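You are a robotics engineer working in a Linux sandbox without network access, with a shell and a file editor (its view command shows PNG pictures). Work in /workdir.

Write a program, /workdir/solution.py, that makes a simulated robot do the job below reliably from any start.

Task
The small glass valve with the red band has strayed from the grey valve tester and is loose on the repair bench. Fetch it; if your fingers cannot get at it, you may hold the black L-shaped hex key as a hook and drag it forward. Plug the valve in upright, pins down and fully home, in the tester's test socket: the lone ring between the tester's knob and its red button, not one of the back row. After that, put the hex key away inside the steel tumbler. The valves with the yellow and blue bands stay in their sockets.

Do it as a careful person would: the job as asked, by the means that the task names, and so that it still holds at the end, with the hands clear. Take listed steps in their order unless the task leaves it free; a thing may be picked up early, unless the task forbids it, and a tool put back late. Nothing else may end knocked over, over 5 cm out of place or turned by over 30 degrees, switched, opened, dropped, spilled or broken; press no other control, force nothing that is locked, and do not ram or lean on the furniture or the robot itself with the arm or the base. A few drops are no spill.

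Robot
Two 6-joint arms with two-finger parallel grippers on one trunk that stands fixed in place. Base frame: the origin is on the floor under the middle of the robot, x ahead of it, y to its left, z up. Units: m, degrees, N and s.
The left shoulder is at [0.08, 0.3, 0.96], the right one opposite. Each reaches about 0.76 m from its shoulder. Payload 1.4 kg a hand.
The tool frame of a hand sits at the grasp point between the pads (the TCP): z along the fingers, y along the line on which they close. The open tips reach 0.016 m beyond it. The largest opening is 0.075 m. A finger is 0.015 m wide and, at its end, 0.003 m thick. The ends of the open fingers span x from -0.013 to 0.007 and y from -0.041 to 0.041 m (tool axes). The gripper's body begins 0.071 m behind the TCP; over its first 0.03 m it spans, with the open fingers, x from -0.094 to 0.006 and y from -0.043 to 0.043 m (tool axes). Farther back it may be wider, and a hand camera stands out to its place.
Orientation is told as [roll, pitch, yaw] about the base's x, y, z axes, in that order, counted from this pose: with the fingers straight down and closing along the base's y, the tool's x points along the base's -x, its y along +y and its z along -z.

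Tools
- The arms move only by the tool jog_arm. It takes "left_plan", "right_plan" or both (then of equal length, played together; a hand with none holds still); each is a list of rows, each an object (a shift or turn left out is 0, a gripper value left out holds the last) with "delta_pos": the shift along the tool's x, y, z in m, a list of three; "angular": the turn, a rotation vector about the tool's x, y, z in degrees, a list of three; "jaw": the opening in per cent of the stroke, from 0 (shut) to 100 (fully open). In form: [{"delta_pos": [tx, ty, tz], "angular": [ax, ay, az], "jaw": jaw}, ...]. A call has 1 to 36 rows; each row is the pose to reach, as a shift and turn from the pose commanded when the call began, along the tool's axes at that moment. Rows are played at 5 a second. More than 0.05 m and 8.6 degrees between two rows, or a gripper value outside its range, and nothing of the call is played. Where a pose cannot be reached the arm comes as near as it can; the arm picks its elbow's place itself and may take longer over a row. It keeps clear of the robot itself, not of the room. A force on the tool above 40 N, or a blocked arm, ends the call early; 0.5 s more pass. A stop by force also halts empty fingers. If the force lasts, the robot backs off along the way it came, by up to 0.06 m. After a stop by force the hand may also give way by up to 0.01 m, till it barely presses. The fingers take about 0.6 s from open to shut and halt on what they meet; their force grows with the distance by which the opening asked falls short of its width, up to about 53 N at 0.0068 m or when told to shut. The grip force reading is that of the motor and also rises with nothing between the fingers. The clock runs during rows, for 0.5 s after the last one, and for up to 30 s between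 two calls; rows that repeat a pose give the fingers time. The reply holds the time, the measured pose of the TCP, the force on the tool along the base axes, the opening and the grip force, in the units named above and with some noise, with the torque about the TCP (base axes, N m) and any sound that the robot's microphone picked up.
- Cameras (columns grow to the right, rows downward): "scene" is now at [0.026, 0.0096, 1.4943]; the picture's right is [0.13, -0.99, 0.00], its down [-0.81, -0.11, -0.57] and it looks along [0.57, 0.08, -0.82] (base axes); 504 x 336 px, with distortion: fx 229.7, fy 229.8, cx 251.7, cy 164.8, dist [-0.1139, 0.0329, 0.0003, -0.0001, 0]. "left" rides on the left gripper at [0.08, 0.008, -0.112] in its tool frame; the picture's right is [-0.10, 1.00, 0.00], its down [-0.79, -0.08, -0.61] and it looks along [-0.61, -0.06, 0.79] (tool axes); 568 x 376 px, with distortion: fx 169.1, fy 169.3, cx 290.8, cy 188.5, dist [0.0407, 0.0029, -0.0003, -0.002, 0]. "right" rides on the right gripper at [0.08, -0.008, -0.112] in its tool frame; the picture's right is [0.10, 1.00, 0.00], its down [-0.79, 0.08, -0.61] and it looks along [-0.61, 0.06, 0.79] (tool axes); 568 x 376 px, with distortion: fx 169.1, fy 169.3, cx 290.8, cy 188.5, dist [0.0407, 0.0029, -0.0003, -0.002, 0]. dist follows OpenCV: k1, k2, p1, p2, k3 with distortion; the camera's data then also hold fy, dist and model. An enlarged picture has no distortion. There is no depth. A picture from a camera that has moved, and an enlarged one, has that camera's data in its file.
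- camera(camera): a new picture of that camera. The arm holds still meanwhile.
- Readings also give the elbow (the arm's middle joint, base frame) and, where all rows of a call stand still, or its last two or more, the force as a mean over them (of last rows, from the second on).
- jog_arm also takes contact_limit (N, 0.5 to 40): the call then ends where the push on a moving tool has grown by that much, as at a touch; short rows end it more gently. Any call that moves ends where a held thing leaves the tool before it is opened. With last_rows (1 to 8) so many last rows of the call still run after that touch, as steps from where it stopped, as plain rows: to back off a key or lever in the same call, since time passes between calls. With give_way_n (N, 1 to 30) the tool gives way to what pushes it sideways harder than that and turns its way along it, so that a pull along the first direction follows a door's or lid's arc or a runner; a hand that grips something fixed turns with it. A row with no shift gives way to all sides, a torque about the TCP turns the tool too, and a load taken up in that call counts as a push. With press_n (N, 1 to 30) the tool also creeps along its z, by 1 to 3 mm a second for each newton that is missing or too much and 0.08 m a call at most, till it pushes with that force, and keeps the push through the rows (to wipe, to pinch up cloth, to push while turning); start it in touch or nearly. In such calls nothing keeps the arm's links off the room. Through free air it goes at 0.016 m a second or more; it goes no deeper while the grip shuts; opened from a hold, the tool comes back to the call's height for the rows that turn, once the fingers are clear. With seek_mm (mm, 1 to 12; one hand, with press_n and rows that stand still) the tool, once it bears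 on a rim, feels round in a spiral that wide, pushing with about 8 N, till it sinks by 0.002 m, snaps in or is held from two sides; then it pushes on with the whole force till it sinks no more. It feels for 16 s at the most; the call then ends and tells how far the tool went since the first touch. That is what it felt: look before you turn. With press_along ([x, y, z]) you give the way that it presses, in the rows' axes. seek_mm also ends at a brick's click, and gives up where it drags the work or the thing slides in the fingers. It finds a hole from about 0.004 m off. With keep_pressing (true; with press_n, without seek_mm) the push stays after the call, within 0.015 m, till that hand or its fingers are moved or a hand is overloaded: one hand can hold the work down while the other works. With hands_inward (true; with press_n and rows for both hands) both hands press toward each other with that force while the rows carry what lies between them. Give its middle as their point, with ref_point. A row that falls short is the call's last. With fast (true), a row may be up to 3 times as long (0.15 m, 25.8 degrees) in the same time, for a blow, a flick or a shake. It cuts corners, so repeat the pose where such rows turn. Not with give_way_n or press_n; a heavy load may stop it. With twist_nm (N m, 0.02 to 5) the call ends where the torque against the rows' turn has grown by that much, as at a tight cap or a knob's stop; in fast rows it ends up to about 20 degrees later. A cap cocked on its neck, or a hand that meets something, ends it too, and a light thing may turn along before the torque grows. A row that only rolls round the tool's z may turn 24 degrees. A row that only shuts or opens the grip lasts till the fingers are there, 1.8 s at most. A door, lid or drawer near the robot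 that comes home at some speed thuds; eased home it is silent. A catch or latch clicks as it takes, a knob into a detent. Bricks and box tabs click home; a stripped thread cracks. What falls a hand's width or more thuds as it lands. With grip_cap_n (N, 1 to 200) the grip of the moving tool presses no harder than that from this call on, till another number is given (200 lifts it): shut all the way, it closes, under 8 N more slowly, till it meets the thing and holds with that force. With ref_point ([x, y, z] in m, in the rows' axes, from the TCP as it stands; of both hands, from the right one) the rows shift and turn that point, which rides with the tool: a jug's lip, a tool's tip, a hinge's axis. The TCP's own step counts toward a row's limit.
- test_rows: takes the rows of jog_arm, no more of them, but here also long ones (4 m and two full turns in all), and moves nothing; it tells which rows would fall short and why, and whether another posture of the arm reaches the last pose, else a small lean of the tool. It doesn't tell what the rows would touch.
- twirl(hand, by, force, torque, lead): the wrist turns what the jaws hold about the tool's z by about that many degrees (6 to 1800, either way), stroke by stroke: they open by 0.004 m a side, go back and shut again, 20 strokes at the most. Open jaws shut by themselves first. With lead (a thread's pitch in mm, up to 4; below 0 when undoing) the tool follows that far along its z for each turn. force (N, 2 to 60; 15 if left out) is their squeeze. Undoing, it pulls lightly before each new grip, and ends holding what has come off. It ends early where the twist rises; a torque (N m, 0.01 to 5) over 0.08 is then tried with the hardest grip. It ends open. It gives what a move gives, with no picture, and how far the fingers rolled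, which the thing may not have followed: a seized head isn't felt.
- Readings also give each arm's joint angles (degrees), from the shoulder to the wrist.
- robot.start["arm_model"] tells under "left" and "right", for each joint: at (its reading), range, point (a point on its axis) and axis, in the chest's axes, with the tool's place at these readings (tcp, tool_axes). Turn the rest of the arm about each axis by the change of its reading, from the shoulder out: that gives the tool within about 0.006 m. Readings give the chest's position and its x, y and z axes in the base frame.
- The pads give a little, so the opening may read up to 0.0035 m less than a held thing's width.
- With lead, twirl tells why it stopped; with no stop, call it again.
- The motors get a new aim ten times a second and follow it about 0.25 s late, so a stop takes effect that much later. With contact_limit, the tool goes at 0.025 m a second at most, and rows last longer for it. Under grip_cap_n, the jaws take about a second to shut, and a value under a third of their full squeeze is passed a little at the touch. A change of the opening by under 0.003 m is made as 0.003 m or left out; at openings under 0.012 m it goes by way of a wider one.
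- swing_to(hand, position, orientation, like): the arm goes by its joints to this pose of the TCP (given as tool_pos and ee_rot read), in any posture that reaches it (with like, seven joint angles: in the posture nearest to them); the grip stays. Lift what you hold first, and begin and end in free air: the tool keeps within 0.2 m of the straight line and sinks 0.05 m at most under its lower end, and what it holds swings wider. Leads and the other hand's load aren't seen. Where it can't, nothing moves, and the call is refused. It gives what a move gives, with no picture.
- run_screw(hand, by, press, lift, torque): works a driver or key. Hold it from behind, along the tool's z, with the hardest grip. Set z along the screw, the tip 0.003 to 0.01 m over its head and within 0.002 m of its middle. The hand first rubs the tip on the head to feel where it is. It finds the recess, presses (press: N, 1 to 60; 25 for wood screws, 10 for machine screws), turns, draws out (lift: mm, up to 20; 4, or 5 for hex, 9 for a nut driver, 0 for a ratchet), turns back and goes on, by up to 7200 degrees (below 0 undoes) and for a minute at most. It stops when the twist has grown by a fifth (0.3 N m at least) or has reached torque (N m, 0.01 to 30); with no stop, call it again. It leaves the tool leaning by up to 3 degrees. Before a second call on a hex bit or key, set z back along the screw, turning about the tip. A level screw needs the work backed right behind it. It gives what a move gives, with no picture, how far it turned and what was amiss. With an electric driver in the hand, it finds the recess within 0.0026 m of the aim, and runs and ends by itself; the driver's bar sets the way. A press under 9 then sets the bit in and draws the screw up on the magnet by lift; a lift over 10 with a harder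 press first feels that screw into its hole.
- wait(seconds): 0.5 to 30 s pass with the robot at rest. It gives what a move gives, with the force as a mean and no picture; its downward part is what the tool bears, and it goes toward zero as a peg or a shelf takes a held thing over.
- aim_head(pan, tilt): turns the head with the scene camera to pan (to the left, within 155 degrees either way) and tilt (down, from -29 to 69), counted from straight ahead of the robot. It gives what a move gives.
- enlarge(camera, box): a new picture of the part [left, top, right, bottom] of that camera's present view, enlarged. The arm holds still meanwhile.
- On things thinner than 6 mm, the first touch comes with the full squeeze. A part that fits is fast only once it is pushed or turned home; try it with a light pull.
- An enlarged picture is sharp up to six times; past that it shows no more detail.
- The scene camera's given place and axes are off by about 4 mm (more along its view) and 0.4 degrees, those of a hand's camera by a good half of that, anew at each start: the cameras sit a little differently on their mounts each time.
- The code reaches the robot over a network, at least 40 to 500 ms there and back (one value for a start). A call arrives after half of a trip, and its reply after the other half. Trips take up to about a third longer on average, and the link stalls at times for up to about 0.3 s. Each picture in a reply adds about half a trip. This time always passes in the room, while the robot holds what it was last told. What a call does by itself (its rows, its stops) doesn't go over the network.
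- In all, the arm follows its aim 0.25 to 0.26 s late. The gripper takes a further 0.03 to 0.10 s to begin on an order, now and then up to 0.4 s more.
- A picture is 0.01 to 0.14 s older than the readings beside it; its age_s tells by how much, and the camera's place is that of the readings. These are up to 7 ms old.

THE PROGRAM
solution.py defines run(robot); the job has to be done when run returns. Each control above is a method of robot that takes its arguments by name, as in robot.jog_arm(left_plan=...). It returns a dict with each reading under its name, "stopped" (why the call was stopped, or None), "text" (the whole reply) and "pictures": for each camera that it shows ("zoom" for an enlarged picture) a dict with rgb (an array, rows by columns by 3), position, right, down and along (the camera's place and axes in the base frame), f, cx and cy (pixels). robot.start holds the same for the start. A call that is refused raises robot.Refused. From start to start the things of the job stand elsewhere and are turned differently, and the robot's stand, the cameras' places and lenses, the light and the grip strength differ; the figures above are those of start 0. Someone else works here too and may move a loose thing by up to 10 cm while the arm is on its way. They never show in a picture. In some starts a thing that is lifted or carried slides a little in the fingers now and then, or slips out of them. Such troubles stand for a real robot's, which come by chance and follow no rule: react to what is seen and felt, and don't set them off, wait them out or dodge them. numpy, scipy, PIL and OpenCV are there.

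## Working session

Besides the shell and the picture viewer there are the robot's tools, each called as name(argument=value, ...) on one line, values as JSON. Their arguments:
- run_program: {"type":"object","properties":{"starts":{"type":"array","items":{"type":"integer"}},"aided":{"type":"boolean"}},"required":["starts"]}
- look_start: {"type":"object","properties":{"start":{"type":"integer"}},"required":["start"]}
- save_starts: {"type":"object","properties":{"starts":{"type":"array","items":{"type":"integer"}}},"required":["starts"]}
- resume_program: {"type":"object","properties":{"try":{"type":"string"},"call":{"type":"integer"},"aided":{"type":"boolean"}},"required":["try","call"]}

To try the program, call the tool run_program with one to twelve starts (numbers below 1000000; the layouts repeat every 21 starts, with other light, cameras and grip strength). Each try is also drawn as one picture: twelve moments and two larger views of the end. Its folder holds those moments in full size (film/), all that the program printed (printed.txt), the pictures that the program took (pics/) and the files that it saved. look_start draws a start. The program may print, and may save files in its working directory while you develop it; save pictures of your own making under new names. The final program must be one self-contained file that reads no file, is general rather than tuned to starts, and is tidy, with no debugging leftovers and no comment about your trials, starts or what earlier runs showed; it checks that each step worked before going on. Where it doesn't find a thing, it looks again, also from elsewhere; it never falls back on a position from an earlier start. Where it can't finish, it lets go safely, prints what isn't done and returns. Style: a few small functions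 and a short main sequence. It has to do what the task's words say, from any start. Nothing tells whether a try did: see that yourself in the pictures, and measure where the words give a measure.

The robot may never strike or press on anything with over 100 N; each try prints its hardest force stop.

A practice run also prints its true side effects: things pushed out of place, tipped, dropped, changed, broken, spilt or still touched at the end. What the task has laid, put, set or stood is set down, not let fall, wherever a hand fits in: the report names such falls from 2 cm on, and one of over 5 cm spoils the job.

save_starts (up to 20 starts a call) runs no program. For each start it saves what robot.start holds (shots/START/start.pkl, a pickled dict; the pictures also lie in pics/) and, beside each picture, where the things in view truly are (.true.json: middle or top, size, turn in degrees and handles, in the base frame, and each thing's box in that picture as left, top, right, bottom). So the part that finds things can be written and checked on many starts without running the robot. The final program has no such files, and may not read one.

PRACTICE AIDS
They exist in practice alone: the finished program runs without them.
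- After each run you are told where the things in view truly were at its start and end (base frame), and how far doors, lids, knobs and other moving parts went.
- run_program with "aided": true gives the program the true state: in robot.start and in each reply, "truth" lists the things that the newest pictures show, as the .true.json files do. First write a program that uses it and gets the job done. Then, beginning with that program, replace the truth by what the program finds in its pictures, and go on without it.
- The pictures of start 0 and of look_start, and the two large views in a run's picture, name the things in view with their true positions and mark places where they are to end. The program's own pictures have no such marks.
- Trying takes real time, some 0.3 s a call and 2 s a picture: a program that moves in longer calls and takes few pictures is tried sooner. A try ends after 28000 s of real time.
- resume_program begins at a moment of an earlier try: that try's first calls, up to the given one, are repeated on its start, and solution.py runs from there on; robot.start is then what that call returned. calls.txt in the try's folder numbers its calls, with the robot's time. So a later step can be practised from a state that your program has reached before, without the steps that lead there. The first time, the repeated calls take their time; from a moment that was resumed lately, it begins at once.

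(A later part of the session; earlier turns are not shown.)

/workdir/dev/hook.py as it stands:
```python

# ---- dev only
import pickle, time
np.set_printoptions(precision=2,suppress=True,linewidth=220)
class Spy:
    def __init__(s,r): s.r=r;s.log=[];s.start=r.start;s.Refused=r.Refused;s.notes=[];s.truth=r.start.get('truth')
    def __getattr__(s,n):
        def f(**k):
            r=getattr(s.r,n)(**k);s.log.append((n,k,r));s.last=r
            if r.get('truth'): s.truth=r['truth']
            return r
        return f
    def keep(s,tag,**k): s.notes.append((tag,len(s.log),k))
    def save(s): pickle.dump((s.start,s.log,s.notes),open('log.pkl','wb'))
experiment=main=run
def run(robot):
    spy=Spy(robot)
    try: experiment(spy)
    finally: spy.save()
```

run_program(starts=[0,1,3,4,8,13], aided=true)

```text
start 0: the program ran to its end; ended at 102 s after 62 calls; force stops 0; side effects: none; picture: runs/029_start0/film.png
truly, at the start (base frame, m): banded valve middle [0.7, 0.32, 0.853], turned 0.0 degrees; valve tester test socket middle [0.626, 0.06, 0.892], turned -90.0 degrees; hex key middle [0.509, 0.281, 0.822], turned 118.0 degrees; steel tumbler middle [0.524, -0.029, 0.864], turned 42.0 degrees; pickup winder crank middle [0.548, -0.37, 0.895], turned to 0.0 degrees (shut 0.0, open 360.0); heater voltage knob middle [0.626, 0.155, 0.899], turned to 0.0 degrees (shut 0.0, open 120.0); valve tester power switch middle [0.626, -0.14, 0.896], turned to -7.0 degrees (shut -7.0, open 7.0); shorts test button middle [0.621, -0.085, 0.894], slid to -0.0 (shut 0.0, open 0.003); pickup bobbin middle [0.716, -0.34, 0.895], turned to 0.0 degrees (shut 0.0, open 360.0); crimping lever middle [0.599, -0.55, 1.007], turned to -50.0 degrees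 (shut -50.0, open 3.0); emission test button middle [0.621, -0.03, 0.894], slid to -0.0 (shut 0.0, open 0.003); small parts drawer middle [0.636, 0.5, 0.716], slid to 0.0 (shut 0.0, open 0.3); banded valve middle [0.741, 0.13, 0.918], turned -90.0 degrees; solder reel middle [0.766, 0.42, 0.834], turned 0.0 degrees; waxing sponge middle [0.536, -0.67, 0.836]; banded valve middle [0.741, 0.08, 0.918], turned -90.0 degrees
truly, at the end (base frame, m): banded valve middle [0.609, 0.107, 0.9], turned -88.0 degrees; valve tester test socket middle [0.626, 0.06, 0.892], turned -90.0 degrees; hex key middle [0.509, 0.281, 0.822], turned 118.0 degrees; steel tumbler middle [0.524, -0.029, 0.864], turned 42.0 degrees; crimping lever middle [0.599, -0.55, 1.007], turned to -50.0 degrees (shut -50.0, open 3.0); pickup winder crank middle [0.548, -0.37, 0.895], turned to 0.0 degrees (shut 0.0, open 360.0); waxing sponge middle [0.536, -0.67, 0.836]
truly, parts that move: pickup winder crank turns from 0 (shut) to 360 (open) degrees: 0 at the start, 0 to 0 on the way, 0 at the end; heater voltage knob turns from 0 (shut) to 120 (open) degrees: 0 at the start, 0 to 0 on the way, 0 at the end; valve tester power switch turns from -7 (shut) to 7 (open) degrees: -7 at the start, -7 to -7 on the way, -7 at the end; shorts test button slides from 0 (shut) to 3 (open) mm: -0 at the start, -0 to -0 on the way, -0 at the end; pickup bobbin turns from 0 (shut) to 360 (open) degrees: 0 at the start, 0 to 0 on the way, 0 at the end; crimping lever turns from -50 (shut) to 3 (open) degrees: -50 at the start, -50 to -50 on the way, -50 at the end; emission test button slides from 0 (shut) to 3 (open) mm: -0 at the start, -0 to -0 on the way, -0 at the end; small parts drawer slides from 0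 (shut) to 300 (open) mm: 0 at the start, 0 to 0 on the way, 0 at the end
drop at 0.8
A try went wrong: the valve is not in the fingers.
A try went wrong: no hand gets at the valve.
A try went wrong: no hand gets at the valve.
A try went wrong: no hand gets at the valve.
A try went wrong: no hand gets at the valve.
A try went wrong: no hand gets at the valve.
Not done: plugging the valve in and putting the key away, as every try went wrong.

start 1: the program ran to its end; ended at 91 s after 60 calls; force stops 0; side effects: none; picture: runs/029_start1/film.png
truly, at the start (base frame, m): banded valve middle [0.7, 0.32, 0.853], turned 0.0 degrees; valve tester test socket middle [0.626, 0.06, 0.892], turned -90.0 degrees; hex key middle [0.53, 0.216, 0.822], turned 105.0 degrees; steel tumbler middle [0.527, -0.068, 0.864], turned -15.0 degrees; heater voltage knob middle [0.626, 0.155, 0.899], turned to 0.0 degrees (shut 0.0, open 120.0); valve tester power switch middle [0.626, -0.14, 0.896], turned to -7.0 degrees (shut -7.0, open 7.0); shorts test button middle [0.621, -0.085, 0.894], slid to -0.0 (shut 0.0, open 0.003); crimping lever middle [0.599, -0.55, 1.007], turned to -50.0 degrees (shut -50.0, open 3.0); emission test button middle [0.621, -0.03, 0.894], slid to -0.0 (shut 0.0, open 0.003); small parts drawer middle [0.636, 0.5, 0.716], slid to 0.0 (shut 0.0, open 0.3); banded valve middle [0.741, 0.13, 0.918], turned -90.0 degrees; waxing sponge middle [0.536, -0.67, 0.836]; banded valve middle [0.741, 0.08, 0.918], turned -90.0 degrees; soldering iron middle [0.781, 0.53, 0.863], turned -90.0 degrees; string drawer middle [0.636, 0.0, 0.716], slid to 0.0 (shut 0.0, open 0.3); soldering iron stand middle [0.756, 0.53, 0.846], turned -90.0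 degrees
truly, at the end (base frame, m): banded valve middle [0.768, 0.293, 0.83], turned -21.0 degrees; valve tester test socket middle [0.626, 0.06, 0.892], turned -90.0 degrees; hex key middle [0.53, 0.216, 0.822], turned 105.0 degrees; steel tumbler middle [0.527, -0.068, 0.864], turned -15.0 degrees; crimping lever middle [0.599, -0.55, 1.007], turned to -50.0 degrees (shut -50.0, open 3.0); waxing sponge middle [0.536, -0.67, 0.836]; pickup winder crank middle [0.548, -0.37, 0.895], turned to 0.0 degrees (shut 0.0, open 360.0)
truly, parts that move: heater voltage knob turns from 0 (shut) to 120 (open) degrees: 0 at the start, 0 to 0 on the way, 0 at the end; valve tester power switch turns from -7 (shut) to 7 (open) degrees: -7 at the start, -7 to -7 on the way, -7 at the end; shorts test button slides from 0 (shut) to 3 (open) mm: -0 at the start, -0 to -0 on the way, -0 at the end; crimping lever turns from -50 (shut) to 3 (open) degrees: -50 at the start, -50 to -50 on the way, -50 at the end; emission test button slides from 0 (shut) to 3 (open) mm: -0 at the start, -0 to -0 on the way, -0 at the end; small parts drawer slides from 0 (shut) to 300 (open) mm: 0 at the start, 0 to 0 on the way, 0 at the end; string drawer slides from 0 (shut) to 300 (open) mm: 0 at the start, 0 to 0 on the way, 0 at the end; pickup winder crank turns from 0 (shut) to 360 (open) degrees: 0 at the start, 0 to 0 on the way, 0 at the end
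drop at 0.3
A try went wrong: the valve is not in the fingers.
A try went wrong: no hand gets at the valve.
A try went wrong: no hand gets at the valve.
A try went wrong: no hand gets at the valve.
A try went wrong: no hand gets at the valve.
A try went wrong: no hand gets at the valve.
Not done: plugging the valve in and putting the key away, as every try went wrong.

start 3: the program ran to its end; ended at 98 s after 64 calls; force stops 0; side effects: none; picture: runs/029_start3/film.png
truly, at the start (base frame, m): banded valve middle [0.7, 0.27, 0.853], turned 0.0 degrees; valve tester test socket middle [0.626, 0.01, 0.892], turned -90.0 degrees; hex key middle [0.549, 0.212, 0.822], turned -151.0 degrees; steel tumbler middle [0.524, -0.13, 0.864], turned -87.0 degrees; pickup winder crank middle [0.548, -0.42, 0.895], turned to 0.0 degrees (shut 0.0, open 360.0); turns counter reset button middle [0.608, -0.39, 0.944], slid to -0.0 (shut 0.0, open 0.003); shorts test button middle [0.621, -0.135, 0.894], slid to -0.0 (shut 0.0, open 0.003); heater voltage knob middle [0.626, 0.105, 0.899], turned to 0.0 degrees (shut 0.0, open 120.0); emission test button middle [0.621, -0.08, 0.894], slid to -0.0 (shut 0.0, open 0.003); small parts drawer middle [0.636, 0.45, 0.716], slid to 0.0 (shut 0.0, open 0.3); solder reel middle [0.766, 0.37, 0.834], turned 0.0 degrees; crimping lever middle [0.599, -0.6, 1.007], turned to -50.0 degrees (shut -50.0, open 3.0); string drawer middle [0.636, -0.05, 0.716], slid to 0.0 (shut 0.0, open 0.3); soldering iron middle [0.781, 0.48, 0.863], turned -90.0 degrees; soldering iron stand middle [0.756, 0.48, 0.846], turned -90.0 degrees; banded valve middle [0.741, 0.08, 0.918], turned -90.0 degrees
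truly, at the end (base frame, m): banded valve middle [0.691, 0.27, 0.83], turned -180.0 degrees; valve tester test socket middle [0.626, 0.01, 0.892], turned -90.0 degrees; hex key middle [0.549, 0.212, 0.822], turned -151.0 degrees; steel tumbler middle [0.524, -0.13, 0.864], turned -87.0 degrees; crimping lever middle [0.599, -0.6, 1.007], turned to -50.0 degrees (shut -50.0, open 3.0); pickup winder crank middle [0.548, -0.42, 0.895], turned to 0.0 degrees (shut 0.0, open 360.0); waxing sponge middle [0.536, -0.72, 0.836]
truly, parts that move: pickup winder crank turns from 0 (shut) to 360 (open) degrees: 0 at the start, 0 to 0 on the way, 0 at the end; turns counter reset button slides from 0 (shut) to 3 (open) mm: -0 at the start, -0 to -0 on the way, -0 at the end; shorts test button slides from 0 (shut) to 3 (open) mm: -0 at the start, -0 to -0 on the way, -0 at the end; heater voltage knob turns from 0 (shut) to 120 (open) degrees: 0 at the start, 0 to 0 on the way, 0 at the end; emission test button slides from 0 (shut) to 3 (open) mm: -0 at the start, -0 to -0 on the way, -0 at the end; small parts drawer slides from 0 (shut) to 300 (open) mm: 0 at the start, 0 to 0 on the way, 0 at the end; crimping lever turns from -50 (shut) to 3 (open) degrees: -50 at the start, -50 to -50 on the way, -50 at the end; string drawer slides from 0 (shut) to 300 (open) mm: 0 at the start, 0 to 0 on the way, 0 at the end
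drop at 0.3
A try went wrong: the valve is not in the fingers.
A try went wrong: no hand gets at the valve.
A try went wrong: no hand gets at the valve.
A try went wrong: no hand gets at the valve.
A try went wrong: no hand gets at the valve.
A try went wrong: no hand gets at the valve.
Not done: plugging the valve in and putting the key away, as every try went wrong.

start 4: the program ran to its end; ended at 168 s after 87 calls; force stops 0; side effects: none; picture: runs/029_start4/film.png
truly, at the start (base frame, m): banded valve middle [0.269, 0.792, 0.853], turned 45.0 degrees; hex key middle [0.141, 0.653, 0.822], turned 123.0 degrees; steel tumbler middle [0.553, 0.294, 0.864], turned 57.0 degrees; shorts test button middle [0.499, 0.45, 0.894], slid to -0.0 (shut 0.0, open 0.003); emission test button middle [0.46, 0.489, 0.894], slid to -0.0 (shut 0.0, open 0.003); pickup winder crank middle [0.649, 0.196, 0.895], turned to 0.0 degrees (shut 0.0, open 360.0); string drawer middle [0.45, 0.521, 0.716], slid to 0.0 (shut 0.0, open 0.3); emission meter needle middle [0.531, 0.563, 0.894], turned to -0.0 degrees (shut 0.0, open 80.0); banded valve middle [0.432, 0.687, 0.918], turned -45.0 degrees
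truly, at the end (base frame, m): banded valve middle [0.4, 0.556, 0.918], turned 21.0 degrees; valve tester test socket middle [0.4, 0.556, 0.892], turned -45.0 degrees; hex key middle [0.141, 0.653, 0.822], turned 123.0 degrees; steel tumbler middle [0.553, 0.294, 0.864], turned 57.0 degrees; heater voltage knob middle [0.333, 0.623, 0.899], turned to 0.0 degrees (shut 0.0, open 120.0); emission test button middle [0.46, 0.489, 0.894], slid to -0.0 (shut 0.0, open 0.003); banded valve middle [0.467, 0.651, 0.918], turned -45.0 degrees; banded valve middle [0.432, 0.687, 0.918], turned -45.0 degrees; emission meter needle middle [0.531, 0.563, 0.894], turned to -0.0 degrees (shut 0.0, open 80.0); shorts test button middle [0.499, 0.45, 0.894], slid to -0.0 (shut 0.0, open 0.003); valve tester power switch middle [0.542, 0.414, 0.896], turned to -7.0 degrees (shut -7.0, open 7.0); string drawer middle [0.45, 0.521, 0.716], slid to 0.0 (shut 0.0, open 0.3); current limit knob middle [0.606, 0.733, 0.948], turned to 135.0 degrees (shut 0.0, open 270.0); supply power switch middle [0.506, 0.838, 0.952], turned to -7.0 degrees (shut -7.0, open 7.0); dummy load switch middle [0.732, 0.612, 0.952], turned to -7.0 degrees (shut -7.0, open 7.0); extractor power switch middle [0.405, 0.893, 0.861], turned to -7.0 degrees (shut -7.0, open 7.0)
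truly, parts that move: shorts test button slides from 0 (shut) to 3 (open) mm: -0 at the start, -0 to -0 on the way, -0 at the end; emission test button slides from 0 (shut) to 3 (open) mm: -0 at the start, -0 to -0 on the way, -0 at the end; pickup winder crank turns from 0 (shut) to 360 (open) degrees: 0 at the start, 0 to 0 on the way, 0 at the end; string drawer slides from 0 (shut) to 300 (open) mm: 0 at the start, 0 to 0 on the way, 0 at the end; emission meter needle turns from 0 (shut) to 80 (open) degrees: -0 at the start, -0 to -0 on the way, -0 at the end; crimping lever turns from -50 (shut) to 3 (open) degrees: -50 at the start, -50 to -50 on the way, -50 at the end; dummy load switch turns from -7 (shut) to 7 (open) degrees: -7 at the start, -7 to -7 on the way, -7 at the end; heater voltage knob turns from 0 (shut) to 120 (open) degrees: 0 at the start, 0 to 0 on the way, 0 at the end
drop at 0.55
A try went wrong: the valve is not in the fingers.

start 8: the program ran to its end; ended at 110 s after 60 calls; force stops 0; side effects: none; picture: runs/029_start8/film.png
truly, at the start (base frame, m): banded valve middle [0.7, 0.37, 0.853], turned 0.0 degrees; valve tester test socket middle [0.626, 0.11, 0.892], turned -90.0 degrees; hex key middle [0.525, 0.423, 0.822], turned -16.0 degrees; steel tumbler middle [0.534, -0.186, 0.864], turned -45.0 degrees; pickup winder crank middle [0.548, -0.32, 0.895], turned to 0.0 degrees (shut 0.0, open 360.0); heater voltage knob middle [0.626, 0.205, 0.899], turned to 0.0 degrees (shut 0.0, open 120.0); crimping lever middle [0.599, -0.5, 1.007], turned to -50.0 degrees (shut -50.0, open 3.0); valve tester power switch middle [0.626, -0.09, 0.896], turned to -7.0 degrees (shut -7.0, open 7.0);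 pickup bobbin middle [0.716, -0.29, 0.895], turned to 0.0 degrees (shut 0.0, open 360.0); waxing sponge middle [0.536, -0.62, 0.836]; shorts test button middle [0.621, -0.035, 0.894], slid to -0.0 (shut 0.0, open 0.003); emission test button middle [0.621, 0.02, 0.894], slid to -0.0 (shut 0.0, open 0.003); banded valve middle [0.741, 0.18, 0.918], turned -90.0 degrees; banded valve middle [0.741, 0.13, 0.918], turned -90.0 degrees; small parts drawer middle [0.636, 0.55, 0.716], slid to 0.0 (shut 0.0, open 0.3); string drawer middle [0.636, 0.05, 0.716], slid to 0.0 (shut 0.0, open 0.3)
truly, at the end (base frame, m): banded valve middle [0.679, 0.12, 0.9], turned 69.0 degrees; valve tester test socket middle [0.626, 0.11, 0.892], turned -90.0 degrees; hex key middle [0.525, 0.423, 0.822], turned -16.0 degrees; steel tumbler middle [0.534, -0.186, 0.864], turned -45.0 degrees; crimping lever middle [0.599, -0.5, 1.007], turned to -50.0 degrees (shut -50.0, open 3.0); waxing sponge middle [0.536, -0.62, 0.836]; pickup winder crank middle [0.548, -0.32, 0.895], turned to 0.0 degrees (shut 0.0, open 360.0)
truly, parts that move: pickup winder crank turns from 0 (shut) to 360 (open) degrees: 0 at the start, 0 to 0 on the way, 0 at the end; heater voltage knob turns from 0 (shut) to 120 (open) degrees: 0 at the start, 0 to 0 on the way, 0 at the end; crimping lever turns from -50 (shut) to 3 (open) degrees: -50 at the start, -50 to -50 on the way, -50 at the end; valve tester power switch turns from -7 (shut) to 7 (open) degrees: -7 at the start, -7 to -7 on the way, -7 at the end; pickup bobbin turns from 0 (shut) to 360 (open) degrees: 0 at the start, 0 to 0 on the way, 0 at the end; shorts test button slides from 0 (shut) to 3 (open) mm: -0 at the start, -0 to -0 on the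 way, -0 at the end; emission test button slides from 0 (shut) to 3 (open) mm: -0 at the start, -0 to -0 on the way, -0 at the end; small parts drawer slides from 0 (shut) to 300 (open) mm: 0 at the start, 0 to 0 on the way, 0 at the end
drop at 0.8
A try went wrong: the valve is not in the fingers.
A try went wrong: no hand gets at the valve.
A try went wrong: no hand gets at the valve.
A try went wrong: no hand gets at the valve.
A try went wrong: no hand gets at the valve.
A try went wrong: no hand gets at the valve.
Not done: plugging the valve in and putting the key away, as every try went wrong.

start 13: the program ran to its end; ended at 156 s after 87 calls; force stops 0; side effects: none; picture: runs/029_start13/film.png
truly, at the start (base frame, m): banded valve middle [0.7, 0.22, 0.853], turned 0.0 degrees; valve tester test socket middle [0.626, -0.04, 0.892], turned -90.0 degrees; hex key middle [0.519, 0.067, 0.822], turned -64.0 degrees; steel tumbler middle [0.514, -0.151, 0.864], turned 69.0 degrees; pickup winder crank middle [0.548, -0.47, 0.895], turned to 0.0 degrees (shut 0.0, open 360.0); valve tester power switch middle [0.626, -0.24, 0.896], turned to -7.0 degrees (shut -7.0, open 7.0); shorts test button middle [0.621, -0.185, 0.894], slid to -0.0 (shut 0.0, open 0.003); turns counter reset button middle [0.608, -0.44, 0.944], slid to -0.0 (shut 0.0, open 0.003); emission test button middle [0.621, -0.13, 0.894], slid to -0.0 (shut 0.0, open 0.003); small parts drawer middle [0.636, 0.4, 0.716], slid to 0.0 (shut 0.0, open 0.3); heater voltage knob middle [0.626, 0.055, 0.899], turned to 0.0 degrees (shut 0.0, open 120.0); string drawer middle [0.636, -0.1, 0.716], slid to 0.0 (shut 0.0, open 0.3); soldering iron middle [0.781, 0.43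, 0.863], turned -90.0 degrees; solder reel middle [0.766, 0.32, 0.834], turned 0.0 degrees; soldering iron stand middle [0.756, 0.43, 0.846], turned -90.0 degrees; iron cord middle [0.667, 0.572, 0.826]
truly, at the end (base frame, m): banded valve middle [0.626, -0.04, 0.918], turned -21.0 degrees; valve tester test socket middle [0.626, -0.04, 0.892], turned -90.0 degrees; hex key middle [0.519, 0.067, 0.822], turned -64.0 degrees; steel tumbler middle [0.514, -0.151, 0.864], turned 69.0 degrees; heater voltage knob middle [0.626, 0.055, 0.899], turned to 0.0 degrees (shut 0.0, open 120.0); emission test button middle [0.621, -0.13, 0.894], slid to -0.0 (shut 0.0, open 0.003); banded valve middle [0.741, -0.02, 0.918], turned -90.0 degrees; banded valve middle [0.741, 0.03, 0.918], turned -90.0 degrees; emission meter needle middle [0.724, -0.127, 0.894], turned to -0.0 degrees (shut 0.0, open 80.0); shorts test button middle [0.621, -0.185, 0.894], slid to -0.0 (shut 0.0, open 0.003); valve tester power switch middle [0.626, -0.24, 0.896], turned to -7.0 degrees (shut -7.0, open 7.0); current limit knob middle [0.897, -0.06, 0.948], turned to 135.0 degrees (shut 0.0, open 270.0); supply voltage knob middle [0.897, 0.01, 0.944], turned to 0.0 degrees (shut 0.0, open 210.0); string drawer middle [0.636, -0.1, 0.716], slid to 0.0 (shut 0.0, open 0.3); supply power switch middle [0.9, 0.085, 0.952], turned to -7.0 degrees (shut -7.0, open 7.0); pickup winder crank middle [0.548, -0.47, 0.895], turned to 0.0 degrees (shut 0.0, open 360.0)
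truly, parts that move: pickup winder crank turns from 0 (shut) to 360 (open) degrees: 0 at the start, 0 to 0 on the way, 0 at the end; valve tester power switch turns from -7 (shut) to 7 (open) degrees: -7 at the start, -7 to -7 on the way, -7 at the end; shorts test button slides from 0 (shut) to 3 (open) mm: -0 at the start, -0 to -0 on the way, -0 at the end; turns counter reset button slides from 0 (shut) to 3 (open) mm: -0 at the start, -0 to -0 on the way, -0 at the end; emission test button slides from 0 (shut) to 3 (open) mm: -0 at the start, -0 to -0 on the way, -0 at the end; small parts drawer slides from 0 (shut) to 300 (open) mm: 0 at the start, 0 to 0 on the way, 0 at the end; heater voltage knob turns from 0 (shut) to 120 (open) degrees: 0 at the start, 0 to 0 on the way, 0 at the end; string drawer slides from 0 (shut) to 300 (open) mm: 0 at the start, 0 to 0 on the way, 0 at the end
drop at 0
A try went wrong: the valve is not in the fingers.
```

```bash
cd /workdir && cat dev/build.sh && dev/build.sh && wc -l src/* solution.py
```

```text
#!/bin/bash
# build.sh [experiment.py]: concatenates src/ (plus dev hook and experiment) into solution.py
cd /workdir
if [ -n "$1" ]; then cat src/[a-z]_*.py dev/hook.py "$1" > solution.py; else cat src/[a-z]_*.py > solution.py; fi
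python3 -m py_compile solution.py
   111 src/a_geom.py
   204 src/b_view.py
   210 src/c_arm.py
   277 src/d_find.py
   168 src/e_plan.py
    55 src/f_things.py
   277 src/g_job.py
  1302 solution.py
  2604 total
```

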